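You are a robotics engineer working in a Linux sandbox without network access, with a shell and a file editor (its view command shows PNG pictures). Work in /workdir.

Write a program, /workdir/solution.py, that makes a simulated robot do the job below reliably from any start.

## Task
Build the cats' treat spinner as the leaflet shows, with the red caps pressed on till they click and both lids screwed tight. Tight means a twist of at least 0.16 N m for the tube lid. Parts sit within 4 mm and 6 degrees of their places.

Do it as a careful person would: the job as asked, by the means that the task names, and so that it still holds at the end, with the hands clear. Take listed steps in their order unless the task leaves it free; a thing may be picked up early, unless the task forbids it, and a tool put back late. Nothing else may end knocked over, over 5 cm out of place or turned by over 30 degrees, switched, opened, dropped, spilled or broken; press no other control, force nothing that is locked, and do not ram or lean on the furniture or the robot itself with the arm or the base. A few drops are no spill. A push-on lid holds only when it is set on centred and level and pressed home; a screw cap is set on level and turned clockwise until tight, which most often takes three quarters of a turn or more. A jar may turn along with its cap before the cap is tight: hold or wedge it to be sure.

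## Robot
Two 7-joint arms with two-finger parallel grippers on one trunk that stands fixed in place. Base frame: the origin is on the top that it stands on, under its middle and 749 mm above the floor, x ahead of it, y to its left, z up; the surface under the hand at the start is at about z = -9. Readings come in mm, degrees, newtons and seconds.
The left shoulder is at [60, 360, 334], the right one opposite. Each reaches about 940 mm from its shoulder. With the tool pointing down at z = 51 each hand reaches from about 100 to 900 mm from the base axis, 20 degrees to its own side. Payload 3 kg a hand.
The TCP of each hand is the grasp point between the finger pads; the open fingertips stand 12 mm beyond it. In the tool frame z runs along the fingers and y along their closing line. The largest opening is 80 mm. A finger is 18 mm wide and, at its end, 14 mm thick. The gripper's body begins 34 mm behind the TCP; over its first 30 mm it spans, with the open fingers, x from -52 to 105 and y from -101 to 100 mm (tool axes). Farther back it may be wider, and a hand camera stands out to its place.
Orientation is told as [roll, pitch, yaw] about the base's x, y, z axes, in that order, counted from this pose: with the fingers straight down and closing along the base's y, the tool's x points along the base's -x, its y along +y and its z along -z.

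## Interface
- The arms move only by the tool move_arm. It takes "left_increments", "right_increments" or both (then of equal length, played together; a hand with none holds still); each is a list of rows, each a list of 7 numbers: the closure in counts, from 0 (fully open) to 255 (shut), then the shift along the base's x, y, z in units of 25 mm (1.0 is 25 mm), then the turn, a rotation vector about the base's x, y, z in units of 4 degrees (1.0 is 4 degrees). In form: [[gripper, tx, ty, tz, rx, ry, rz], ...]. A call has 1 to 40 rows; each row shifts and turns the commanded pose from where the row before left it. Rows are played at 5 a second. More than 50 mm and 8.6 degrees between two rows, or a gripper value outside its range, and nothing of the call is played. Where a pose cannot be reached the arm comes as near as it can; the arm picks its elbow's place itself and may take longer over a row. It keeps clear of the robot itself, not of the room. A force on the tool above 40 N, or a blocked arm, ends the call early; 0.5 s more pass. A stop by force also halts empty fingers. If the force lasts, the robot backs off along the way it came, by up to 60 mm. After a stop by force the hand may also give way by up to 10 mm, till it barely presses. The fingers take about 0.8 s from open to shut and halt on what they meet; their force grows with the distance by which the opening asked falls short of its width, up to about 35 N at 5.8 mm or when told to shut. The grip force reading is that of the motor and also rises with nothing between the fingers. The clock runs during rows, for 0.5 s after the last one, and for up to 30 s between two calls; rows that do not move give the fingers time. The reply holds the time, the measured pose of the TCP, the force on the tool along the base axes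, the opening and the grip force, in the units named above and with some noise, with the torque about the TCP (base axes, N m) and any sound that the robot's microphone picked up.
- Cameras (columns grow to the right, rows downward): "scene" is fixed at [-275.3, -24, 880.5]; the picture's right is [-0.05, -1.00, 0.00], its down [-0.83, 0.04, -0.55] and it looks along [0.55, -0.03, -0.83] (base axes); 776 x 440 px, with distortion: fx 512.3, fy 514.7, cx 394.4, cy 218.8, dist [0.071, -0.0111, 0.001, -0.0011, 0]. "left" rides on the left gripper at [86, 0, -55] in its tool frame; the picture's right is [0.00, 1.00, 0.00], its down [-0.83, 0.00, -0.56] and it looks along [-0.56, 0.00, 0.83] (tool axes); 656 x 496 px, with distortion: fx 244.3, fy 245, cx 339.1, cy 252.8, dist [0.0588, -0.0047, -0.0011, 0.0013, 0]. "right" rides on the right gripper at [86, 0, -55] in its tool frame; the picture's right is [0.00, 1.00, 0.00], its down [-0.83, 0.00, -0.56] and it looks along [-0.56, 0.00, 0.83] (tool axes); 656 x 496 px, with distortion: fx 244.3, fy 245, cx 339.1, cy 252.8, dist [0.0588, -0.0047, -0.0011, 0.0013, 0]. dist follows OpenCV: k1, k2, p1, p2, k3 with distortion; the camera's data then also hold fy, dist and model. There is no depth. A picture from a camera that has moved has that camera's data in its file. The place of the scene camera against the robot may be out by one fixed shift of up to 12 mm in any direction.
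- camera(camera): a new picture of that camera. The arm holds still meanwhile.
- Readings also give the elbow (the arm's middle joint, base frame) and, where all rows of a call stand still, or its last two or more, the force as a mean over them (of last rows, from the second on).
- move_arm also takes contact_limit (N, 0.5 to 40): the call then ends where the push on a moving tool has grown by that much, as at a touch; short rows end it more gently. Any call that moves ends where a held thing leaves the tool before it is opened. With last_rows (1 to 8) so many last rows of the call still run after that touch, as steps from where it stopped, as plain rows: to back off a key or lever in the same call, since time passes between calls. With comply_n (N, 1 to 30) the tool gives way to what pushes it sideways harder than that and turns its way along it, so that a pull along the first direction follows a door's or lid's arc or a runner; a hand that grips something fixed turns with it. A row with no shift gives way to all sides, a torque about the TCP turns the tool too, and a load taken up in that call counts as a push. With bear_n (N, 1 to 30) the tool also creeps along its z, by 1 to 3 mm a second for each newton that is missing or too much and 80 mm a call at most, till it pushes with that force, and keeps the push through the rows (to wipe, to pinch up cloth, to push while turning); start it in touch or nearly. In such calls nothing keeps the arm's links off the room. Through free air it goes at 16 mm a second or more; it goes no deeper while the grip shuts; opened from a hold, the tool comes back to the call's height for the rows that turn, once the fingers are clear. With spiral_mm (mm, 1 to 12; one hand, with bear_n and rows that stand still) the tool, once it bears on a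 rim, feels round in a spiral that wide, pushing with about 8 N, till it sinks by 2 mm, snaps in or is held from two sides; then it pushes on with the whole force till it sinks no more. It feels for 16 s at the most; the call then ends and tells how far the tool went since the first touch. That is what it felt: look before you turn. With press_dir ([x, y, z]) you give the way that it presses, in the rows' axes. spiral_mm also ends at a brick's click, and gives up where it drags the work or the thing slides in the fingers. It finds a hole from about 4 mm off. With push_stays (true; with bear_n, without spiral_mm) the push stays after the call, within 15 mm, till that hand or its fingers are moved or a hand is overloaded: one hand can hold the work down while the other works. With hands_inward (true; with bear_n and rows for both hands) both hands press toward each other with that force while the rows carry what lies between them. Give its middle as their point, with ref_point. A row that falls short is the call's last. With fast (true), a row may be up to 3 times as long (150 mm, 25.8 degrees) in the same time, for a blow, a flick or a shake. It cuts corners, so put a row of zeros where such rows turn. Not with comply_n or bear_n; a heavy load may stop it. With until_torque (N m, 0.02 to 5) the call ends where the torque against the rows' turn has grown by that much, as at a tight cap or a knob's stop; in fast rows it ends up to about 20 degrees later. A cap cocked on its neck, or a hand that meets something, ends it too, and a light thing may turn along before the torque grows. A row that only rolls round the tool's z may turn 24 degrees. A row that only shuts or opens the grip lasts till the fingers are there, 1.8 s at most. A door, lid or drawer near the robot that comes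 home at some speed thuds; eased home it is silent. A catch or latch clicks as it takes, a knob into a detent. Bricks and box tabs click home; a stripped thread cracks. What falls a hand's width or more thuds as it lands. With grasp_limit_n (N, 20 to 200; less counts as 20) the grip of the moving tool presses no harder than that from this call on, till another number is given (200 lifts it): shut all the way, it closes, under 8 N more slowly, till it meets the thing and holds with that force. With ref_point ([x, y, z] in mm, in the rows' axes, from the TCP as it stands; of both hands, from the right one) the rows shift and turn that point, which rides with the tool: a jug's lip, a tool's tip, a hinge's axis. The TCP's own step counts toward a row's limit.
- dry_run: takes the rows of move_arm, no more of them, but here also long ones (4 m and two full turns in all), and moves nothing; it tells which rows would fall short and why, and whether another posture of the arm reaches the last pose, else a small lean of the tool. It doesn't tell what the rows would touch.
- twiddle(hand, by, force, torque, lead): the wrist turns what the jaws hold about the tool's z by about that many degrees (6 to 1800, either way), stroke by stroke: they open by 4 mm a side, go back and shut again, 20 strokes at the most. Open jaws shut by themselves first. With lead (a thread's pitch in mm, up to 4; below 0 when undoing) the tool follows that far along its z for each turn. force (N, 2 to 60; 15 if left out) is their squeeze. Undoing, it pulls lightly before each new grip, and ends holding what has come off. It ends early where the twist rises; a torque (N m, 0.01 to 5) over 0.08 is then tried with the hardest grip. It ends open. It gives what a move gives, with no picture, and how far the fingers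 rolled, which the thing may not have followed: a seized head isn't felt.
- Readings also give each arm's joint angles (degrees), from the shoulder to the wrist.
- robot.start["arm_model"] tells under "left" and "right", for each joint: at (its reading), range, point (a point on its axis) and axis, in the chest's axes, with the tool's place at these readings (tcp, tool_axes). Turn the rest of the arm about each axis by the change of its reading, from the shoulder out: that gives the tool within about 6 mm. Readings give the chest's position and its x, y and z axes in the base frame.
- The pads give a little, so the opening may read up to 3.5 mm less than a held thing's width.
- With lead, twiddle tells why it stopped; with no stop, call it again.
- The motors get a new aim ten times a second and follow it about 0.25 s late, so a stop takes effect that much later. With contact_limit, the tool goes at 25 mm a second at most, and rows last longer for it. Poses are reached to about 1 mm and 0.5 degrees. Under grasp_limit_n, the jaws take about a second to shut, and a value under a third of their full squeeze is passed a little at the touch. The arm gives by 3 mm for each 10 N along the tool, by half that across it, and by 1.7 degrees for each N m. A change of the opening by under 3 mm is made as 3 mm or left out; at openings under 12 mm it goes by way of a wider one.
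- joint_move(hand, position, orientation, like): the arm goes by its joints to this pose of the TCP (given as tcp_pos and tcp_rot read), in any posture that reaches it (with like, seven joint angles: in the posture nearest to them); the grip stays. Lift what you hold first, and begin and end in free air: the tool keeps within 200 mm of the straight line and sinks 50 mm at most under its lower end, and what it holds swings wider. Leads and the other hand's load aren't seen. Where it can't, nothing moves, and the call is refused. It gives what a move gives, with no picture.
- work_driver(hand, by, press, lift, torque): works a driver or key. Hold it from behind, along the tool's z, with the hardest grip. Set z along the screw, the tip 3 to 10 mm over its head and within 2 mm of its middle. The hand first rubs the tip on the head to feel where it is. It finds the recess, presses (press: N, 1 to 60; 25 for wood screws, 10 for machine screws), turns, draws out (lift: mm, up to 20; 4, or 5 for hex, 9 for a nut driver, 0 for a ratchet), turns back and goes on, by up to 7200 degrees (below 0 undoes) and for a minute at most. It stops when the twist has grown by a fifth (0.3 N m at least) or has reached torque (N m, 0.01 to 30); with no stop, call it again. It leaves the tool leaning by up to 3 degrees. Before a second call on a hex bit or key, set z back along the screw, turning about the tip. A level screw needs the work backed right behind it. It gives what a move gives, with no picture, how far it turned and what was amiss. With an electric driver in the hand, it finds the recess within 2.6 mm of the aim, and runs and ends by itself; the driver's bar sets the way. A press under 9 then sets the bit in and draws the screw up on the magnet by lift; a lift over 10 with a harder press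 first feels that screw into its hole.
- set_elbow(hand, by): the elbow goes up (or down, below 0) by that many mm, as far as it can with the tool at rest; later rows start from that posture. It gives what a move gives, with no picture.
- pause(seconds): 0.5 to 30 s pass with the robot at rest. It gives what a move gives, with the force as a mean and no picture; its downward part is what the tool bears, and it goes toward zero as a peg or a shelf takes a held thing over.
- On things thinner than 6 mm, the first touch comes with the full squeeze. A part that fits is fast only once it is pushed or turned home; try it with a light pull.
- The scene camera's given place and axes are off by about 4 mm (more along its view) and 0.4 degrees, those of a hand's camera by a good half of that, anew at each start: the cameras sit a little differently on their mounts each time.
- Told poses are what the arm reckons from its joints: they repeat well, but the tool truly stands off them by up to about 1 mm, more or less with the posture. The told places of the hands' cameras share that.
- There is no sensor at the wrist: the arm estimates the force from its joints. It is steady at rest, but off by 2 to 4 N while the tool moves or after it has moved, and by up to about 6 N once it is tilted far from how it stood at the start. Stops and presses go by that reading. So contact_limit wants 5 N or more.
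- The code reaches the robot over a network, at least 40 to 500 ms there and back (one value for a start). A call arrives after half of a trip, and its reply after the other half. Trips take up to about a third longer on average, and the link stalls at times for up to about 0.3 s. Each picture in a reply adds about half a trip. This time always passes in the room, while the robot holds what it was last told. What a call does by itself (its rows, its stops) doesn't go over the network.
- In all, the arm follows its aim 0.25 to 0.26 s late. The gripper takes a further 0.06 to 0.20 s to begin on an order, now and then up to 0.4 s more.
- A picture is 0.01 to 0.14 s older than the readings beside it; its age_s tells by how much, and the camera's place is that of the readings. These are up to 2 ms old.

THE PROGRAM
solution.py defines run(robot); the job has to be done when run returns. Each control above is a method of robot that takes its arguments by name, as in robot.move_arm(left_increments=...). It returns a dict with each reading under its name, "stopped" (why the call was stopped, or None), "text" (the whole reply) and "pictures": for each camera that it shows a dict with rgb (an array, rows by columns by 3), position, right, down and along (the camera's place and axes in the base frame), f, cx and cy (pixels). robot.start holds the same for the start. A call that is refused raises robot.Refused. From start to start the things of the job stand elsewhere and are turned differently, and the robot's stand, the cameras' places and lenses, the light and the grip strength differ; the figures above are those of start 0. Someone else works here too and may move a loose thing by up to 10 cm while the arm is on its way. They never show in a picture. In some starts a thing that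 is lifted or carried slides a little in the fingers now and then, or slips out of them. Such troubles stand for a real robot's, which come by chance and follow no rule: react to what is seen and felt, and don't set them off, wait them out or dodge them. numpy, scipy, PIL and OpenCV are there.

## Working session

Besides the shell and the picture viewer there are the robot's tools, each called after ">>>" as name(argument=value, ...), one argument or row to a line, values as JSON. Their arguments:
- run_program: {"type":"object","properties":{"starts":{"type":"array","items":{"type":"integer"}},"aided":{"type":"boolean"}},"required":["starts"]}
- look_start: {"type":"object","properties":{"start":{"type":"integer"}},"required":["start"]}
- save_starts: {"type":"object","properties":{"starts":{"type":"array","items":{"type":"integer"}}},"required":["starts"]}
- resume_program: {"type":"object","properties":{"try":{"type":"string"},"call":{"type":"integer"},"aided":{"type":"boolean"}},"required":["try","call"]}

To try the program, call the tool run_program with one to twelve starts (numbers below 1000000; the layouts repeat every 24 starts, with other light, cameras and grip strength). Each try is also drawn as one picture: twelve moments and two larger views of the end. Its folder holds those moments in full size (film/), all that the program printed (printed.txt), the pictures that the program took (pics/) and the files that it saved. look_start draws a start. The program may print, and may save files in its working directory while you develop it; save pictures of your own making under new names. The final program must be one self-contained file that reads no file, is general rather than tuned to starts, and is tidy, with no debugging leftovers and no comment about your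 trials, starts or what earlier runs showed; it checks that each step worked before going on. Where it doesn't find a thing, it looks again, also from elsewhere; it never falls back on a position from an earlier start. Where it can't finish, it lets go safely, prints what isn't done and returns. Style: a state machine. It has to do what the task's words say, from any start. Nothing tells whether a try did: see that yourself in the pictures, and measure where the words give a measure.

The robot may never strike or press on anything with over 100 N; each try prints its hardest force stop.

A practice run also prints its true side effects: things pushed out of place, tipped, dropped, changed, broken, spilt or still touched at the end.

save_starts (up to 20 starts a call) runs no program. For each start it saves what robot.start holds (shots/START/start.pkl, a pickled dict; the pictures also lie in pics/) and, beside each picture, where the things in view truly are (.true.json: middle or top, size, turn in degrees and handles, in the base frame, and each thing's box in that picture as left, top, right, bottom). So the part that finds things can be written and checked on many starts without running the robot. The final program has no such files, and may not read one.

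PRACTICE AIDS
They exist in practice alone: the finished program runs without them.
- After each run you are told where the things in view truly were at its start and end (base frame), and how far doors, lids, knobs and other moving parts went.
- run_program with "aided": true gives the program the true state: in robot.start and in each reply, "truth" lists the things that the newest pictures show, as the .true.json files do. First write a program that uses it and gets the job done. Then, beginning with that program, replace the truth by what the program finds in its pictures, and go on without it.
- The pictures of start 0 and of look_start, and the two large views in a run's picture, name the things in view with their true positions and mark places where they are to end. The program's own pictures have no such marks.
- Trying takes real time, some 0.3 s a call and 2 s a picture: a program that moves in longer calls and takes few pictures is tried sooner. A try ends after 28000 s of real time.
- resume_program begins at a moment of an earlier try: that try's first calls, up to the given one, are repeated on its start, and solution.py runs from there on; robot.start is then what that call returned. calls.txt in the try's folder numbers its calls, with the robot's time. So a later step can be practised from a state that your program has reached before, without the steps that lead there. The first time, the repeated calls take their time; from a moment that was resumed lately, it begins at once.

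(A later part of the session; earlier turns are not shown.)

```bash
cd /workdir && cat src/60_hands.py src/65_eyes.py src/70_planning.py
```

```text
# ---------------------------------------------------------------- moving

PARKED = np.array([25., -44, 0, 95, 0, 140, 0])


class Setback(Exception):
    """A step did not work; the state machine decides how to go on."""


class OutOfReach(Setback):
    """The robot cannot or will not go where it was sent."""


def tool_at(position, yaw=0, pitch=0):
    return shift(position) @ turn(yaw * Z) @ turn(pitch * Y) @ TOOL_DOWN


def orientation_of(tool):
    """Roll, pitch and yaw, as the robot tells them."""
    yaw = yaw_of(tool @ TOOL_DOWN)
    rest = turn(-yaw * Z) @ tool @ TOOL_DOWN
    return np.append(np.degrees(np.arctan2([-rest[1, 2], -rest[2, 0]], [rest[1, 1], rest[0, 0]])), yaw)


class Hands:
    """The robot's controls in terms of poses, with the latest readings."""

    def __init__(self, robot):
        self.robot, self.reading = robot, robot.start
        self.arms = {side: Arm(side, robot.start) for side in SIDES}
        self.closure, self.sounds = dict.fromkeys(SIDES, 0), ""

    def tool(self, side):
        pose = shift(self.reading[side + "_tcp_pos"])
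        pose[:3, :3] = Rotation.from_euler("xyz", self.reading[side + "_tcp_rot"], degrees=True).as_matrix()
        return pose @ TOOL_DOWN

    def posture(self, side):
        return np.array(self.reading[side + "_joint angles"])

    def opening(self, side):
        return self.reading[side + "_opening"]

    def fell_short(self):
        return "out of reach" in self.reading["text"]

    def call(self, control, **arguments):
        """Runs a control and tells whether it ran to its end."""
        try:
            self.reading = getattr(self.robot, control)(**arguments)
        except self.robot.Refused as refusal:
            raise OutOfReach(f"{control} was refused: {refusal}") from None
        self.sounds += str(self.reading.get("heard", ""))
        return not self.reading["stopped"]

    def rows(self, side, tools, step):
        rows, last = [], self.tool(side)
        for tool in tools:
            offset, rotation = place_of(tool) - place_of(last), turn_of(tool @ inv(last))
            count = min(int(max(norm(offset) / step, norm(rotation) / 7)) + 1, 36 // len(tools))
            rows += [[self.closure[side], *(offset / count / 25).tolist(),
                      *(rotation / count / 4).tolist()]] * count
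            last = tool
        return rows

    def move(self, side, *tools, step=30, rest=0, **options):
        """Goes straight through these poses, then stands still for some rows."""
        rows = self.rows(side, tools, step) + [[self.closure[side], 0, 0, 0, 0, 0, 0]] * rest
        return self.call("move_arm", **{side + "_increments": rows}, **options)

    def move_by(self, side, offset, **options):
        return self.move(side, shift(offset) @ self.tool(side), **options)

    def grip(self, side, opening):
        closure = int(round(255 * (1 - opening / 80)))
        if closure != self.closure[side]:
            self.closure[side] = closure
            self.move(side, rest=1)

    def swing(self, side, posture):
        """Goes by the joints, in legs that keep the tool near a straight line and that the robot accepts."""
        arm, start = self.arms[side], self.posture(side)
        tool, tips = arm.tool(posture), place_of(arm.frames(np.linspace(start, posture, 15))[:, 7])
        if (norm(tips - np.linspace(tips[0], tips[-1], 15), axis=1).max() < 120
                and tips[:, 2].min() > min(tips[0, 2], tips[-1, 2]) - 25):
            try:
                return self.call("joint_move", hand=side, position=place_of(tool).tolist(),
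                                 orientation=orientation_of(tool).tolist(), like=posture.tolist())
            except OutOfReach:
                if np.abs(posture - start).max() < 10:
                    raise
        return self.swing(side, (start + posture) / 2) and self.swing(side, posture)


def fit_in_hand(view, kind, tool, held, others):
    """Fits a held part, which may have slid or turned between the fingers, or rolled if it is round."""
    def fit_from(x, z, pitch, roll=0):
        frame = tool @ shift((x, 0, z)) @ turn(pitch * Y)
        along_part = frame @ turn(np.degrees(np.arctan2(held[0, 2], held[2, 2])) * Y)
        leeway = (4, 0.3, 4, 0.5, 6, 7 if kind in ("tube", "lid") else 0.5)
        return seek_edges([view], SHAPES[kind], frame @ held @ turn(roll * Z), along_part, leeway, others)

    def roll_of(pose):
        """The roll of a lid tells where its dots are, and matters for nothing else."""
        return yaw_of(inv(tool @ held) @ pose) * (kind == "lid")

    fit = fit_from(0, 0, 0)
    if fit.agreement < 0.75:
        roll = roll_of(right_way_round([view], kind, fit.pose, others, trust=0.1))
        slid = max(itertools.starmap(fit_from, itertools.product((-7, 0, 7), (-7, 0, 7), (-12, 0, 12), [roll])),
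                   key=lambda other: other.agreement)
        fit = slid if slid.agreement > fit.agreement + 0.1 else fit
    return fit._replace(pose=fit.pose @ turn(-roll_of(fit.pose) * Z))


class Eyes:
    """The hands' cameras. Where each truly sits is worked out from how it sees its own fingers."""

    def __init__(self, hands, bench):
        self.hands, self.bench, self.corrections = hands, bench, {}

    def shoot(self, side):
        """A picture taken at rest, with the tool's pose and opening."""
        self.hands.call("pause", seconds=0.6)
        picture = self.hands.robot.camera(camera=side)["pictures"][side]
        return picture, self.hands.tool(side), self.hands.opening(side)

    def calibrate(self, side, shots):
        views = [View(picture) for picture, _, _ in shots]
        for view, (_, tool, _) in zip(views, shots):
            view.pose = inv(tool) @ view.pose
        mount = views[0].pose
        fit = seek_edges(views, FINGERS, np.eye(4), mount, (7, 7, 11, 0.05, 0.05, 0.2))
        if fit.agreement < 0.4:
            raise Setback(f"the {side} camera does not make out its fingers")
        self.corrections[side] = inv(mount) @ inv(fit.pose) @ mount

    def view(self, side, picture, tool, opening):
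        view = View(picture)
        view.pose = view.pose @ self.corrections[side]
        view = view.without(placed(tool, hand_in_view(opening)))
        view.balance(self.bench.bare_table(place_of(view.pose)))
        return view

    def look(self, side):
        return self.view(side, *self.shoot(side))


# ---------------------------------------------------------------- choosing what to move how

# tool is the tool's pose in the part's frame.
Grasp = namedtuple("Grasp", "cost tool width")

# How to take a part. way lists the tool's offsets as it comes in from where the arm is free to
# travel; slew is the turn by which the part comes square to the fingers as they close.
Pick = namedtuple("Pick", "cost side tool width opening way slew", defaults=[None, np.eye(4)])

# A move of a part to a seat, to the other hand (which takes it with the pick "take"), or else to a
# better spot on the table. goal is the part's pose in the frame of its seat, or in the base frame.
Move = namedtuple("Move", "cost part pick seat goal take", defaults=[None] * 5)
NO_MOVE = Move(np.inf)

# Heights of a part above its seat: where it first may touch, and where it is clear of everything.
ENTRY = {"upright": 20, "tube": 31, "cap": 9, "lid": 8}
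CLEAR = {"upright": 95, "tube": 115, "cap": 50, "lid": 40}
TRAVEL_HEIGHT = 80
LIFT = 115
HOVER = 40
STROKE = 54
STRAIGHT_DOWN = [LIFT * Z, HOVER * Z, 8 * Z]
MEETING_PLACES = [(400, -100, 320), (390, 20, 300)]

# Tilts from which a part that is let go on the table settles into its proper lie.
SETTLING_TILTS = {"upright": [20 * Y, 58 * X], "tube": [], "cap": [15 * Y, 30 * Y, 20 * X, 45 * X],
                  "lid": [25 * Y, 25 * X, 45 * Y, 45 * X]}

# Tilts in which a part stays. It may be laid down so for a while, to get at it better.
STABLE_TILTS = {"upright": [90 * Y, 90 * X], "tube": [90 * X, 180 * X],
                "cap": [90 * Y, 90 * X, 180 * X], "lid": [180 * X]}


def top_grasps(height, width, yaws=(0,)):
    return [Grasp(abs(pitch) / 12 + abs(yaw) / 10, tool_at((0, 0, height + abs(pitch) / 15), yaw, pitch), width)
            for yaw in yaws for pitch in (0, 15, -15, 30, -25)]


# The grasps with which a part can be fitted. The slanted ones stand an upright up without letting go.
GRASPS = {"upright": [Grasp(cost, tool_at((-7.5, 0, z), 0, -slant), 40)
                      for slant, z, cost in ((45, 37.5, 0), (45, 52, 0.6), (55, 42, 0.4), (65, 52, 1.2))],
          "tube": top_grasps(29, 44, (0, 20, -20)), "cap": top_grasps(6, 46.5), "lid": top_grasps(6.5, 49.5)}

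# The grasps with which one hand takes a part that the other holds upside down.
TAKING_GRASPS = {**GRASPS, "upright": [], "cap": GRASPS["cap"] + top_grasps(6, 22.5, (90,))}

# Where else the fingers can close on a part: cost, height in the part, yaw of the grasp, width.
PINCHES = {"upright": [(abs(z) / 50, z, 0, 40) for z in (0, -45, 45)] + [(0.5, z, 90, 16) for z in (-25, 20)],
           "tube": [(cost, z, yaw, 44) for cost, z in ((0, 29), (0.5, 34), (0.6, -22)) for yaw in range(0, 180, 15)],
           "cap": [(0, 0, 0, 46.5), (0, 0, 90, 22.5)], "lid": [(0, 0, 0, 49.5)]}

# Points in a part over which the fingertips can bear on it.
TOUCH_POINTS = {"upright": [0 * Z, -45 * Z, 28 * Z], "tube": [-10 * Z, -35 * Z, 28 * Z], "cap": [0 * Y, -12 * Y, 12 * Y],
                "lid": [17 * turn(angle * Z)[:3, 0] for angle in range(0, 360, 60)]}


def any_grasps(kind, pose):
    """Grasps from above for a part in any pose, with the fingertips short of what it lies on."""
    for (cost, z, yaw, width), symmetry in itertools.product(PINCHES[kind], SYMMETRIES[kind]):
        tips = finger_balls(width + 7)
        for pitch in np.arange(-180, 180, 7.5):
            tool = pose @ symmetry @ tool_at((0, 0, z), yaw, pitch)
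            slant = angle_between(tool[:3, 2], -Z)
            if slant > 62:
                continue
            rise = max(0, heights_of(kind, pose).min() + 2.5 - (apply(tool, tips[:, :3])[:, 2] - tips[:, 3]).min())
            tool = inv(pose) @ shift(rise * Z) @ tool
            tool = tool @ shift(apply(inv(tool), z * Z[None])[0, 1] * Y)
            palm_gap = (distance_to(SHAPES[kind].solids, apply(tool, HAND_BALLS[:, :3])) - HAND_BALLS[:, 3]).min()
            on_pins = kind == "tube" and distance_to(placed(tool, hand_in_view(width)),
                                                     DETAILS[kind].edges.points).min() < 4.5
            if rise < 10.5 and palm_gap > 2 and not on_pins:
                yield Grasp(cost + (slant / 25) ** 2, tool, width)


def touches(kind, pose):
    """Poses of the shut hand with its fingertips on top of a part, as grasps without width."""
    for point, yaw, pitch in itertools.product(TOUCH_POINTS[kind], range(0, 360, 20), (0, 25, -20, -35, -45, 45, 60)):
        above = apply(pose, point[None]) + np.outer(np.arange(0, 40, 0.5), Z)
        spot = above[np.argmax(distance_to(placed(pose, SHAPES[kind].solids), above) > 0)]
        tool = tool_at(spot, yaw, pitch) @ shift((9 * np.sign(pitch), 0, -12))
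        yield Grasp(abs(pitch) / 40 + norm(point) / 60, inv(pose) @ tool, 0)


def screwing_poses(lid, board):
    """The two poses of the tool round a lid that have the fingers midway between the caps."""
    return [tool_at(place_of(lid) + 5 * Z, yaw_of(board) + yaw) for yaw in (0, 180)]


def load_balls(kind, pose):
    """Balls that fill the extent of a part in that pose."""
    extent = corners_of(kind, np.eye(4)).max(0) - 4
    points = np.array(list(itertools.product(*(np.linspace(-half, half, int(half / 11) + 2) for half in extent))))
    return np.column_stack([apply(pose, points), np.full(len(points), 9)])


def gap_between_hands(*picks):
    """The least gap between two hands that are at the same part."""
    one, other = (np.vstack([HAND_BALLS, finger_balls(pick.width), finger_balls(pick.width + 16)]) for pick in picks)
    apart = norm(apply(picks[0].tool, one[:, :3])[:, None] - apply(picks[1].tool, other[:, :3]), axis=2)
    return (apart - one[:, 3:] - other[:, 3]).min()


def way_down(tool, offsets=STRAIGHT_DOWN):
    return [shift(offset) @ tool for offset in offsets] + [tool]


def ways_to(tool):
    """Ways to a pose, with their costs: from above, from the table's middle, or aslant under something."""
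    inward, back = ((np.array([450, 0, 0]) - place_of(tool)) * (1, 1, 0), tool[:3, 2] * (-1, -1, 0))
    for aside in (0, 60, 130):
        yield aside / 100, [LIFT * Z + aside * inward / norm(inward)] + STRAIGHT_DOWN[1:]
    if norm(back) > 0.3:
        yield 1, [offset + aside * back / norm(back) for offset, aside in zip(STRAIGHT_DOWN, (80, 45, 0))]


def way_ahead(tool):
    return [tool @ shift(-80 * Z), tool]


def way_in(kind, goal, grasp, board):
    """The poses that the tool goes through to fit a part."""
    tools = [shift(CLEAR[kind] * Z) @ goal @ grasp, goal @ grasp]
    if kind == "lid":
        middle = nearest_in_turn(screwing_poses(goal, board), tools[1])
        tools += [middle @ turn(side * STROKE / 2 * Z) for side in (-1, 1)] + tools[1:]
    return tools


class Planner:
    """Finds the least awkward next move. failures lists the poses at which a hand has had trouble."""

    EASY = 7

    def __init__(self, bench, arms, failures=()):
        self.bench, self.arms, self.failures, self.known = bench, arms, failures, {}

    def room(self, side, solids, opening):
        other = OTHER[side]
        return Room(self.arms[side], solids, self.arms[other].balls(PARKED)[0][0], opening)

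    def reach_cost(self, side, solids, opening, tools):
        """How awkward it is to go through these poses; infinite if it cannot be done."""
        failed = sum(weight for weight, hand, aim in self.failures if hand == side and near(tools[-1], aim, 25, 12))
        return min(self.room(side, solids, opening).postures_along(tools)[1], default=np.inf) + failed

    def pick(self, part, pose, side, grasp):
        """How to take a part with this grasp, or None."""
        tool, things, solids = pose @ grasp.tool, self.bench.solids(part), self.bench.obstacles(part)
        spares = ((16, 2, 0), (7, 0.5, 0.8), (4, 0.5, 2)) if grasp.width else ((0, 2, 0),)
        openings = [(cost, grasp.width + spare) for spare, gap, cost in spares
                    if self.room(side, things, grasp.width + spare).tip_gap(tool) > gap]
        if not openings or self.room(side, solids, grasp.width).hand_gap(tool) < 1.5:
            return None
        cost, opening = openings[0]
        best = Pick(np.inf, side, grasp.tool, grasp.width, opening)
        points = apply(pose, SHAPES[part.kind].edges.points[::3])
        for way_cost, way in ways_to(tool):
            swept = points[:, None, None] + np.linspace(way[1:], way[:-1], 6)
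            if best.cost > 5 and (not grasp.width or distance_to(things, swept).min() > -1):
                way_cost += self.reach_cost(side, solids, opening, way_down(tool, way))
                best = min(best, best._replace(cost=way_cost, way=way), key=first)
        return best._replace(cost=best.cost + cost + grasp.cost) if best.cost < np.inf else None

    def strays(self, kind):
        """The loose parts of a kind that lie on the spinner or against it."""
        built = [solid for thing in [self.bench.board] + self.bench.fitted() for solid in thing.solids()]
        return [part for part in self.bench.loose() if part.kind == kind and not self.bench.lies_as_usual(part)
                and distance_to(built, apply(part.pose, SHAPES[kind].edges.points)).min() < 8]

    def best_fit(self, kind, seat, side, grasp, filled=()):
        """The cost and the part's turn for fitting it, if the seats in filled were taken before."""
        key = (kind, seat, side, grasp.tool.tobytes(), frozenset(filled))
            board = self.bench.board.pose
            seats = [board @ pose for pose in SEATS[kind]]
            solids = self.bench.obstacles(*self.strays(kind))
            solids += [solid for other in filled for solid in placed(seats[other], SHAPES[kind].solids)]
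            self.known[key] = min(((self.reach_cost(side, solids, grasp.width + 12,
                                                    way_in(kind, seats[seat] @ goal, grasp.tool, board)), goal)
                                   for goal in (np.eye(4), turn(180 * Z))), key=first)

    def next_seats(self, kind):
        """The seats that may be filled next, with the cost that each choice adds for the rest."""
        seats = self.bench.open_seats(kind)
        if kind != "upright":
            return dict.fromkeys(seats, 0)

        def cost_after(order):
            return sum(min(50, *(grasp.cost + self.best_fit(kind, seat, side, grasp, order[:index])[0]
                                 for side in SIDES for grasp in GRASPS[kind]))
                       for index, seat in enumerate(order) if index)

        return {seat: min(cost_after(order) for order in itertools.permutations(seats) if order[0] == seat)
                for seat in seats}

    def fitting_move(self, part, pose):
        """The best move of a part from that pose to a seat."""
        under = self.bench.seat_under(part) if pose is part.pose else None
        seats, best = self.next_seats(part.kind) if under is None else {under: 0}, NO_MOVE
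        for grasp, side in itertools.product(GRASPS[part.kind], SIDES):
            if grasp.cost >= best.cost:
                continue
            cost, goal, seat = min((self.best_fit(part.kind, seat, side, grasp) + (seat,) for seat in seats),
                                   key=lambda fit: fit[0] + seats[fit[2]])
            cost += seats[seat] - min(seats.values())
            for symmetry in SYMMETRIES[part.kind]:
                if cost + grasp.cost + 0.3 < best.cost:
                    pick = self.pick(part, pose, side, grasp._replace(tool=symmetry @ grasp.tool))
                    if pick and cost + pick.cost < best.cost:
                        best = Move(cost + pick.cost, part, pick, seat, goal @ inv(symmetry))
        return best

    def free_spots(self, part):
        """Spots on the table that both arms reach and that have much room round them."""
        spots = grid((220, -380), (560, 300), 20, self.bench.table).reshape(-1, 3)
        room = np.minimum(distance_to(self.bench.solids(part), spots + 8 * Z),
                          distance_to(self.bench.bounds() + self.bench.leaflet.solids() + ROBOT_BODY, spots) - 70)
        merit = np.where(room > 55, room.clip(0, 130) - norm(spots[:, :2] - (370, 0), axis=1) / 8, -np.inf)
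        for _ in range(5):
            if merit.max() > -np.inf:
                spot = spots[merit.argmax()]
                merit[norm(spots - spot, axis=1) < 90] = -np.inf
                yield spot

    def resting_poses(self, part, tilt):
        """Poses in which a part may be let go on the table, each with its proper lie at that spot."""
        kind, table = part.kind, self.bench.table
        faces = (0, 180) if kind == "upright" else (0,)
        senses = (1, -1) if norm(tilt) % 180 else (1,)
        for spot, yaw, face, sense in itertools.product(self.free_spots(part), range(0, 360, 45), faces, senses):
            frame, lie = shift(spot) @ turn(yaw * Z), LIES[kind] @ turn(face * Z)
            pose = frame @ turn(sense * tilt) @ lie
            pose = shift((*(spot - place_of(pose))[:2], table - heights_of(kind, pose).min())) @ pose
            if distance_to(self.bench.solids(part), load_balls(kind, pose)[:, :3]).min() > 30:
                yield pose, frame @ lie

    def laying_move(self, part, picks):
        """The best move that lays a part down, with one of these picks, where it can be taken for fitting."""
        solids, best = self.bench.obstacles(part), NO_MOVE
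        upset = part.pose is None or not self.bench.lies_as_usual(part)
        for tilt in [0 * X] + SETTLING_TILTS[part.kind] + STABLE_TILTS[part.kind] * upset:
            stays = norm(tilt) >= 90
            for goal, settled in self.resting_poses(part, tilt) if picks and best.cost > 11 + 12 * stays else ():
                cost, pick = min(((pick.cost + self.reach_cost(pick.side, solids, pick.width + 12,
                                                               way_down(goal @ pick.tool)), pick)
                                  for pick in picks), key=first)
                if 3.5 + 0.6 * cost >= best.cost:
                    continue
                if stays:
                    room = distance_to(self.bench.solids(part) + ROUND_FEET, place_of(goal))
                    cost += min(self.fitting_move(part, goal).cost + 8, 30 - min(room, 170) / 20)
                else:
                    cost += min(self.fitting_move(part, settled).cost, 50)
                best = min(best, Move(3 + 0.6 * cost, part, pick, None, goal), key=first)
        return best

    def picks(self, part, grasps_for=any_grasps):
        """All ways to take a part, the best first. A cap is taken askew where nothing else goes."""
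        picks = []
        for angle in (0, 12, -12, 23, -23) if part.kind == "cap" else (0,):
            slew = turn(angle * part.pose[2, :3])
            for grasp, side in itertools.product(grasps_for(part.kind, part.pose @ slew), SIDES) if not picks else ():
                pick = self.pick(part, part.pose @ slew, side, grasp)
                if pick and (not angle or pick.opening > pick.width + 10):
                    picks.append(pick._replace(slew=slew))
        return sorted(picks, key=first)

    def drawing_move(self, part):
        """The best move that draws a part along, out of a spot where it is hard to grasp."""
        bench, best, heights = self.bench, NO_MOVE, heights_of(part.kind, part.pose)
        if np.ptp(heights) > 60:
            return best
        points = apply(part.pose, SHAPES[part.kind].edges.points[::3])
        near_by = [solid for solid in bench.solids(part) + bench.bounds() + MAST
                   if corners(solid)[:, 2].max() > heights.min() + 2]
        gap, reaches = min(distance_to(near_by + FEET, points).min() + 1, 6), (40, 80, 130)
        if heights.min() > bench.table + 20 or (part.kind != "tube" and np.ptp(heights) > 30):
            gap, reaches = 1, (15, 25, 35)
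        slides = [reach * turn(bearing * Z)[:3, 0] for reach in reaches for bearing in range(0, 360, 15)]
        slides = [slide for slide in slides if bench.on_table(place_of(part.pose) + slide) and distance_to(
            near_by + FEET, points[:, None] + np.linspace(8 * slide / norm(slide), slide, 12)).min() > gap]

        def room_after(slide):
            return (min(distance_to(near_by + ROUND_FEET, points + slide).min(), 45)
                    + min(distance_to(near_by, points + slide + 50 * Z).mean(), 50)
                    + min(distance_to(MAST + ROUND_FEET, points + slide).max(), 160))

        slides = sorted((slide for slide in slides if room_after(slide) > room_after(0) + 3 + 2 * gap), key=room_after)
        for pick in self.picks(part, touches)[:5] if slides else ():
            for slide in slides[-8:]:
                goal = shift(slide) @ part.pose
                tools = [part.pose @ pick.tool] + way_down(goal @ pick.tool, pick.way)[::-1]
                cost = pick.cost + self.reach_cost(pick.side, bench.obstacles(part), 0, tools)
                best = min(best, Move(8.6 + 0.4 * cost - room_after(slide) / 80, part, pick, None, goal), key=first)
        return best

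    def passing_move(self, part, picks):
        """The best move that passes a part, taken with one of these picks, to the other hand."""
        kind, solids, best = part.kind, self.bench.obstacles(part), NO_MOVE
        for pick, grasp, symmetry in itertools.product(picks, TAKING_GRASPS[kind], SYMMETRIES[kind]):
            take = Pick(grasp.cost, OTHER[pick.side], symmetry @ grasp.tool, grasp.width, grasp.width + 16)
            apart = angle_between(pick.tool[:3, 2], take.tool[:3, 2])
            cost = 5 + 0.5 * (pick.cost + take.cost) + (180 - apart) / 30 + 3 * abs(pick.tool[:3, 1] @ take.tool[:3, 1])
            if apart < 130 or cost + 0.5 > best.cost or gap_between_hands(pick, take) < 2.5:
                continue
            for place, roll in itertools.product(MEETING_PLACES, range(0, 360, 45)):
                tool = shift(place) @ turn((90 if take.side == "left" else -90) * X) @ turn(roll * Z)
                goal = tool @ inv(take.tool)
                reach = sum(self.reach_cost(hand.side, solids, hand.opening, way_ahead(goal @ hand.tool))
                            for hand in (pick, take))
                best = min(best, Move(cost + 0.4 * reach, part, pick, None, goal, take), key=first)
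        return best

    def move_of(self, parts):
        """The best move of one of these parts."""
        best = min([NO_MOVE] + [self.fitting_move(part, part.pose) for part in parts], key=first)
        for part in parts:
            if best.cost > self.EASY:
                picks = self.picks(part)
                turning = sorted(picks, key=lambda pick: pick.cost + 12 * (LIES[part.kind] @ pick.tool)[2, 2])
                picks = picks[:6] + turning[:6] * (not self.bench.lies_as_usual(part))
                best = min(best, self.passing_move(part, picks), key=first)
                if best.cost > 11 or best.take is None:
                    best = min(best, self.laying_move(part, picks), key=first)
                if best.cost > self.EASY and not any(pick.cost < 6 for pick in picks):
                    best = min(best, self.drawing_move(part), key=first)
        return best

    def best_move(self, kind):
        parts = [part for part in self.bench.loose() if part.kind == kind]
        for plan, chosen in ((self.move_of, self.strays(kind)), (self.move_of, parts), (self.clearing_move, parts)):
            move = plan(chosen)
            if move.cost < np.inf:
                break
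        return move

    def move_from_hand(self, part, pick, due):
        """The best move of a part that is held already; to a seat only if that is due."""
        best = NO_MOVE
        for symmetry in SYMMETRIES[part.kind] if due else ():
            grasp = Grasp(0, inv(symmetry) @ pick.tool, pick.width)
            if any(near(grasp.tool, usual.tool, 12, 20) for usual in GRASPS[part.kind]):
                seats = self.next_seats(part.kind)
                for seat in seats:
                    cost, goal = self.best_fit(part.kind, seat, pick.side, grasp)
                    cost += seats[seat] - min(seats.values())
                    best = min(best, Move(cost, part, pick, seat, goal @ inv(symmetry)), key=first)
        for plan in (self.passing_move, self.laying_move):
            if best.cost > 20:
                best = min(best, plan(part, [pick]), key=first)
        return best

    def clearing_move(self, parts):
        """A move that takes another loose part out of the way of these."""
        solids = [solid for part in parts for solid in part.solids()]
        others = [(distance_to(solids, place_of(other.pose)), other) for other in self.bench.loose()]
        for distance, other in sorted(others, key=first):
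            if distance < 130 and other not in parts:
                move = self.laying_move(other, self.picks(other)[:6])
                if move.cost < np.inf:
                    return move
        return NO_MOVE
```

```bash
cd /workdir && cat dev/common.py dev/dbg.py dev/drop.py dev/build.sh dev/S dev/L dev/R dev/ed.py
```

```text
from sol import *
import pickle,glob,time,json,sys
from lay import truth
from cam import tile
np.set_printoptions(precision=2,suppress=True,linewidth=170)
def load(i):
    d=pickle.load(open(sorted(glob.glob(f'/workdir/runs/0*_start{i}/data.pkl'))[0],'rb'))
    s=pickle.load(open(f'/workdir/shots/{i}/start.pkl','rb'))
    return s,d,truth(i)
def tableof(T): return np.mean([t['centre'][2]-(16 if 'upr' in t['name'] else t['size'][2])/2 for t in T]+[t['foot_top_z'][0] for t in T])
def mk(p,tool,op,table,C=np.eye(4)):
    v=View(p);v.pose=v.pose@C
    if tool is not None:
        v=v.without(placed(tool,hand_in_view(op)))
    v.balance(grid((100,-560),(560,300),8,table).reshape(-1,3)); return v
def draw(v,items,k=3,pad=25):
    P=[v.project(v.edges_seen(o,p,ot)[0]) for o,p,ot in items]; A=np.vstack(P)
    x0,y0=np.maximum(A.min(0)-pad,0).astype(int);x1,y1=(A.max(0)+pad).astype(int)
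    im=np.clip(v.rgb[y0:y1,x0:x1,::-1],0,255).astype(np.uint8); k=min(k,600/max(im.shape))
    im=cv2.resize(im,None,fx=k,fy=k,interpolation=cv2.INTER_CUBIC)
    for Q,c in zip(P,[(0,255,0),(255,255,0),(255,0,255)]*5):
        for q in Q: cv2.circle(im,tuple((((q-[x0,y0]+.5)*k-.5)*16).astype(int).tolist()),12,c,-1,cv2.LINE_AA,4)
    return im
KIND={'spinner board':'board','slotted upright':'upright','treat tube':'tube','end cap':'cap','tube lid':'lid'}
def tpose(t,tz):
    k=KIND.get(t['name'],'leaflet'); h={'board':0,'upright':8,'tube':47.5,'cap':8.5,'lid':8,'leaflet':0}[k]
    P=shift([*t['centre'][:2],tz+h])@turn(t['yaw']*Z)
    return k,(P@turn(90*Y) if k=='upright' else P)
def picf(f):
    j=json.load(open(f[:-4]+'.json')); j['rgb']=cv2.imread(f)[...,::-1]; return j
def rect(v,F,w,h,k,grid=0):
    a,b=np.meshgrid(np.arange(-w*k,w*k+1)/k,np.arange(-h*k,h*k+1)/k)
    P=apply(F,np.stack([a.ravel(),b.ravel(),0*a.ravel()],1)).reshape(a.shape+(3,))
    im=cv2.remap(v.rgb,v.project(P).astype(np.float32),None,cv2.INTER_CUBIC).clip(0,255).astype(np.uint8)[...,::-1].copy()
    if grid: im[((a%grid==0)&(np.round(b*k)%3==0))|((b%grid==0)&(np.round(a*k)%3==0))]=(0,255,0); im[(a==0)|(b==0)]=(255,255,0)
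    return im
def survey(i,tags=('survey',)):
    cal=pickle.load(open('/workdir/dev/cal.pkl','rb'));s,d,T=load(i);tz=tableof(T);vs=[]
    for tag,sd,p,t,o in d:
        if tag in tags and sd!='scene': v=mk(p,t,o,tz,cal[i,sd]); vs.append(v)
    return vs,[tpose(t,tz) for t in T],tz
def state(run,n):
    S=pickle.load(open(f'/workdir/runs/{run}/states.pkl','rb')); S=S[max(k for k in S if isinstance(k,int) and k<=n)]
    B=Bench()
    for t,d in zip(B.things,S['things']): t.__dict__.update(d)
    B.table,B.wall=S['table'],S['wall']; return B,S
def picof(run,n):
    r='/workdir/runs/'+run
    calls=[int(l.split()[0]) for l in open(r+'/calls.txt') if l.split()[-1]=='camera']
    pics=[p for p in sorted(glob.glob(r+'/pics/*.png'),key=lambda p:int(p.split('/')[-1].split('_')[0])) if '/000_' not in p]
    return dict(zip(calls[::-1],pics[::-1]))[n]
def arms(i):
    s=pickle.load(open(f'/workdir/shots/{i%24}/start.pkl','rb')); return {k:Arm(k,s) for k in SIDES}
def fallen(i,run='027'):
    for d in pickle.load(open(f'/workdir/runs/{run}_start{i}/fallen.pkl','rb')):
        B=Bench(); B.table,B.wall=d['table'],d['wall']
        for t,x in zip(B.things,d['things']): t.__dict__.update(x)
        E=Eyes(None,B); E.corrections=d['cor']
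        yield B,B.parts[d['idx']],d['truth'],[E.view(s,*sh) for s,sh,_ in d['shots']],[E.view(s,*sh) for s,sh,_ in d['close']]
def crop(v,c,mm=60,size=200):
    p=v.project(np.array(c,float)); r=mm*245/norm(place_of(v.pose)-c)
    return cv2.resize(cv2.getRectSubPix(v.rgb.astype(np.float32),(int(2*r),int(2*r)),tuple(p)).clip(0,255).astype(np.uint8)[...,::-1],(size,size),interpolation=cv2.INTER_CUBIC)
def look(run,n):
    """bench, view, tool, held, state at camera call n"""
    B,S=state(run,n-1); c,tool,op,truth,held=pickle.load(open(f'/workdir/runs/{run}/states.pkl','rb'))['look',n]
    E=Eyes(None,B); E.corrections=S['cor'] or state(run,60)[1]['cor']; return B,E.view(c,picf(picof(run,n)),tool,op),tool,held,S
def whole(v,k=1): return cv2.resize(v.rgb.clip(0,255).astype(np.uint8)[...,::-1],None,fx=k,fy=k,interpolation=cv2.INTER_AREA)
def show(m):
    if m.cost==np.inf: return 'NONE'
    return '%s %s %.1f slant %d %s'%(m.part.kind,m.pick.side,m.cost,angle_between(m.pick.tool[:3,2],-Z),'seat %d'%m.seat if m.seat is not None else 'pass %d'%m.take.width if m.take else ('lay' if m.pick.width else 'drag')+' %s tilt %d'%(np.rint(place_of(m.goal)),angle_between(m.goal[:3,2],Z)))
def chain(B,A,p,most=4):
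    o=[]
    for _ in range(most):
        t=time.time(); P=Planner(B,A); m=P.move_of([p]); o.append(show(m)+' (%.0fs)'%(time.time()-t))
        if m.cost==np.inf or m.seat is not None: break
        if m.take:
            p.pose=None; m=Planner(B,A).move_from_hand(p,m.take._replace(cost=0),True); o.append(show(m))
            if m.cost==np.inf or m.seat is not None: break
        g=m.goal; up=(g@inv(LIES[p.kind]))[:3,2]; up=-up if p.kind=='upright' and up[2]<0 else up; a=angle_between(up,Z)
        if 1<a<80 and m.pick.width: c=np.cross(up,Z); g=nudge(shift(place_of(g)),[0,0,0,*(c/norm(c)*a)])@g; g=shift((B.table-heights_of(p.kind,g).min())*Z)@g
        p.pose=g
    return ' | '.join(o)


import pickle,time
def log(*a): print(*a,file=open('log.txt','a'))
KIND={'spinner board':'board','slotted upright':'upright','treat tube':'tube','end cap':'cap','tube lid':'lid'}
class Dbg(Job):
    def __init__(s,robot):
        np.set_printoptions(precision=1,suppress=True,linewidth=190)
        Job.__init__(s,robot); s.n=0; s.truth=[]; H=s.hands; call=H.call; cam=robot.camera; s.quiet=True
        def c(control,**k):
            s.n+=1
            try: r=call(control,**k)
            except Setback as e: np.abs(k.get('like',999)-H.posture(k.get('hand','left'))).max()//10 in range(1,50) or log('    #%d REFUSED'%s.n,k.get('hand'),*[np.rint(v).astype(int) for v in(k.get('position',0),k.get('like',0),H.posture(s.side))],str(e)[23:70]); s.n-=1; raise
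            R=H.reading; STATES['call',s.n]=(control,k,{a:b for a,b in R.items() if a not in('pictures','text')})
            ex=[l[:130] for l in R['text'].splitlines() if not l.startswith(('left_','right_','chest','time','truth','head')) and 'allow' not in l]
            if ex or 'contact_limit' in k or 'bear_n' in k: log('    #%d'%s.n,control,place_of(H.tool(s.side)),'F',np.array(R[s.side+'_wrist_force']),'o',H.opening(s.side),'h %.1f'%s.height_over_goal() if s.held is not None and s.move.goal is not None and s.bench.board.pose is not None else '',ex)
            return r
        def camera(**k):
            s.n+=1; r=cam(**k); s.truth=r.get('truth',[]); c=k['camera'].replace('scene','left'); STATES['look',s.n]=(c,H.tool(c),H.opening(c),s.truth,s.held); return r
        H.call=c; robot.camera=camera
        tl=s.bench.track_loose
        def track_loose(v,p):
            was={q:q.pose for q in s.bench.loose()}; tl(v,p)
            log('    #%d loose'%s.n,p.kind,'LOST' if p.pose is None else (place_of(p.pose)-place_of(was[p]),round(float(turn_of(p.pose@inv(was[p]))[2]),1)),s.err(p.kind,p.pose),[(q.kind,None if q.pose is None else place_of(q.pose)) for q in was if q is not p and q.pose is not was[q]])
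        s.bench.track_loose=track_loose
        ff=s.bench.find_fallen; rv=s.bench.review
        def find_fallen(a,b,p,spot):
            FREE.clear(); ff(a,b,p,spot); log('    #%d NOTE fallen'%s.n,p.kind,'spot',np.rint(spot),len(b),'views',p.pose is not None and (place_of(p.pose),round(angle_between(p.pose[:3,2],Z)),np.rint(place_of(inv(s.bench.board.pose)@p.pose))),s.err(p.kind,p.pose),['%.2f/%d'%f[1:] for f in sorted(FREE,key=lambda f:(.4-f[1])*f[2])[:1]])
        def review(v):
            m=s.bench.missing(); rv(v); m=[t.kind for t in s.bench.missing() if t not in m]
            if m: log('    NOTE review forgot',m)
        s.bench.find_fallen,s.bench.review=find_fallen,review
    def finish(s):
        r=Job.finish(s); s.hands.robot.camera(camera='scene'); b=[t for t in s.truth if KIND.get(t['name'])=='board']
        log('FINAL fitted',len(s.bench.fitted()),'setbacks',len(s.setbacks),'moves',s.moves)
        if b:
            P=shift(b[0]['centre']-16.5*Z)@turn(b[0]['yaw']*Z); o=[]
            for t in s.truth:
                k=KIND.get(t['name'])
                if k in SEATS:
                    p=apply(inv(P),np.array([t['centre']],float))[0]+(k=='lid')*4.8*Z; o.append('%s %.1f/%d/%d'%(k[0],min(norm(p-place_of(q)) for q in SEATS[k]),t['tilt'],0 if k=='lid' else (t['yaw']-b[0]['yaw']+45)%90-45))
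            log('FINAL truth',*o)
        return r
    def err(s,kind,pose):
        c=[t for t in s.truth if KIND.get(t['name'])==kind]
        if pose is None or not c: return ''
        p=place_of(pose)+(16.5*Z if kind=='board' else 0); t=min(c,key=lambda t:norm(t['centre']-p)); return 'err%s tilt%s'%(p-t['centre'],t['tilt'])
    def measure(s):
        h,b=s.held,s.bench.board.pose
        try: return Job.measure(s)
        finally:
            if s.held is not None and s.bench.board.pose is not None:
                D=s.held@inv(h); log('    #%d held'%s.n,place_of(D),turn_of(D),'ag',['%.2f/%d'%f[1:] for f in FITS[-2:]],s.err(s.move.part.kind,s.tool()@s.held),'board',place_of(s.bench.board.pose)-place_of(b),s.err('board',s.bench.board.pose))
    def step(s,state):
        t=time.time(); n=len(s.setbacks)
        s.dump(state)
        new=Job.step(s,state); m=s.move; x=''
        if (state,new) in((State.CHOOSE,State.APPROACH),(State.REPLAN,State.CARRY)): x='%s %s seat %s cost %.1f slant %d open %d at %s'%(m.part.kind,m.pick.side,m.seat,m.cost,round(angle_between(m.pick.tool[:3,2],-Z)),m.pick.opening,m.part.pose is not None and place_of(m.part.pose))+('' if m.seat is not None else ' to %s'%place_of(m.goal))
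        if state is State.CHECK: f=max(FITS[-8 if m.part.kind=='lid' else -1:],key=lambda f:f.agreement); D=inv(s.goal())@f.pose; x='%.2f/%d %s %s %s'%(f.agreement,f.count,place_of(D),turn_of(D),s.err(m.part.kind,s.goal()))
        if state is State.SURVEY: x='%.1f %s %s'%(s.bench.table,s.bench.wall,['%.2f'%f.agreement for f in FITS[:2]])
        if x or len(s.setbacks)>n or state not in(State.APPROACH,State.GRASP,State.CARRY,State.ALIGN,State.INSERT,State.LOCATE,State.RECOVER,State.SEARCH): log('#%d'%s.n,'%.0fs'%s.hands.reading['time'],state.name,'(%.0f)'%(time.time()-t),x,*['SETBACK '+a for a in s.setbacks[n:]])
        return new
    def dump(s,state):
        B=s.bench; m=s.move
        STATES[s.n]=dict(state=state.name,things=[dict(t.__dict__) for t in B.things],table=B.table,wall=B.wall,cor=dict(s.eyes.corrections),side=s.side,held=s.held,closure=dict(s.hands.closure),move=None if m is None else tuple(m._replace(part=B.things.index(m.part),pick=tuple(m.pick),take=m.take and tuple(m.take))),moves=s.moves,lost_at=s.lost_at,failures=list(s.failures),q={k:s.hands.posture(k) for k in SIDES})
        pickle.dump(STATES,open('states.pkl','wb'))
STATES={};FITS=[];_seek=seek_edges
def seek_edges(*a,**k): f=_seek(*a,**k); FITS.append(f); return f
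_fih=fit_in_hand
def fit_in_hand(*a): f=_fih(*a); FITS.append(f); return f
FREE=[];_free=fit_freely
def fit_freely(*a): f=_free(*a); FREE.append(f); return f
RESUME=None
def run(robot):
    j=Dbg(robot)
    if RESUME is None: j.run(); j.dump(State.DONE); return
    import base64; j.n,S=pickle.loads(base64.b64decode(RESUME)); B=j.bench
    for t,d in zip(B.things,S['things']): t.__dict__.update(d)
    B.table,B.wall,j.eyes.corrections,j.side,j.held,j.hands.closure=[S[k] for k in('table','wall','cor','side','held','closure')]
    if S['move']: m=Move(*S['move']); j.move=m._replace(part=B.things[m.part],pick=Pick(*m.pick),take=m.take and Pick(*m.take))
    j.moves,j.lost_at=S.get('moves',1),S.get('lost_at',[])
    state=State[S['state']]
    while state is not State.DONE and j.n<STOP: state=j.step(state)
    j.dump(state)

# test harness: opens the fingers at a random moment of a carry
class Dbg(Dbg):
    def exhausted(s): return Job.exhausted(s) or (len(s.setbacks)>1 and s.setbacks[-1]==s.setbacks[-2] and ('no way to move' in s.setbacks[-1] or 'not found' in s.setbacks[-1]))
P_DROP={'upright':.25,'tube':.35,'cap':.45,'lid':.5}
class Dbg(Dbg):
    def drop(s,way):
        H=s.hands; H.closure[s.side]=int(255*(1-(H.opening(s.side)+8)/80)); H.move_by(s.side,way,step=max(norm(way)/3,1)); H.grip(s.side,0); raise Setback('INJECTED drop at %s'%np.rint(place_of(s.tool())))
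    def carry(s):
        r=s.__dict__.setdefault('rng',np.random.default_rng(int(abs(place_of(s.bench.board.pose)[0])*1000))); s.late=False
        if not hasattr(s.move.part,'dropped') and r.random()<P_DROP[s.move.part.kind]:
            s.move.part.dropped=1; u=r.random()
            if u<.15: s.drop(20*Z)
            elif u<.7:
                H=s.hands; sw=H.swing
                def swing(side,q):
                    del H.swing; a=H.posture(side); b=a+r.uniform(.2,.95)*(q-a); sw(side,b); d=place_of(H.arms[side].tool(q))-place_of(s.tool()); s.drop(d*min(1,50/norm(d)))
                H.swing=swing
            else: s.late=True
        return Job.carry(s)
    def align(s):
        if s.late:
            k=s.move.part.kind; s.go(s.tool_over_goal(s.rng.uniform(ENTRY[k]+10,CLEAR[k]))); s.drop(np.array([*s.rng.normal(0,2,2),-3]))
        return Job.align(s)
#!/bin/bash
# build.sh [extra files]: dev/sol.py = clean program, solution.py = program + extras
cd /workdir; cat src/[0-9]*.py > dev/sol.py; cat dev/sol.py "$@" > solution.py
#!/bin/bash
# S run : setbacks and notable lines of all starts of a run
for d in /workdir/runs/$1_start*; do r=$(basename $d); echo "== $r: $(grep -c REFUSED $d/log.txt) refusals $(grep 'FINAL fitted' $d/log.txt) worst $(grep 'FINAL truth' $d/log.txt | tr ' ' '\n' | grep / | sort -n | tail -1)"; /workdir/dev/L $r | grep -E "SETBACK|LOST|pop|NOTE|crack" | sed 's/; the commanded.*//' | cut -c1-${2:-150}; done
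#!/bin/bash
# L run_start : compact log
sed -e 's/"\(left\|right\) joints allow[^"]*",\? \?//g' /workdir/runs/$1/log.txt | sed -e 's/array(//g; s/  */ /g; s/\[ /[/g; s/move_arm/mv/; s/ \[\]$//; s/stopped in row [0-9]* ([a-z]* hand): //; s/the force on the tool changed.*/touch/; s/the [a-z]* tool went since the first touch/went/; s/it sank and bears.*/sank/'
#!/usr/bin/env python
# R run call [stop]: logging build that resumes from the last state boundary <= call
import sys,pickle,base64,os
S=pickle.load(open(f'/workdir/runs/{sys.argv[1]}/states.pkl','rb')); n=max(k for k in S if isinstance(k,int) and k<=int(sys.argv[2]))
if len(sys.argv)>4: S[n]['state']=sys.argv[4]
open('/workdir/dev/res.py','w').write('\nRESUME=%r\nSTOP=%s\n'%(base64.b64encode(pickle.dumps((n,S[n]))),(sys.argv[3:] or [99999])[0]))
os.system('/workdir/dev/build.sh dev/dbg.py dev/res.py'); print('resume at',n,S[n]['state'])
import glob
def rep(n,a,b):
    p=glob.glob(f'/workdir/src/{n}*.py')[0] if isinstance(n,int) else '/workdir/'+n; s=open(p).read()
    assert s.count(a)==1,(n,s.count(a),a[:70]); open(p,'w').write(s.replace(a,b))
def between(n,a,z,b):
    p=glob.glob(f'/workdir/src/{n}*.py')[0] if isinstance(n,int) else '/workdir/'+n; s=open(p).read()
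    assert s.count(a)==1,(n,s.count(a),a[:70]); i=s.index(a); j=s.index(z,i+len(a)) if z else len(s); open(p,'w').write(s[:i]+b+s[j:])
```

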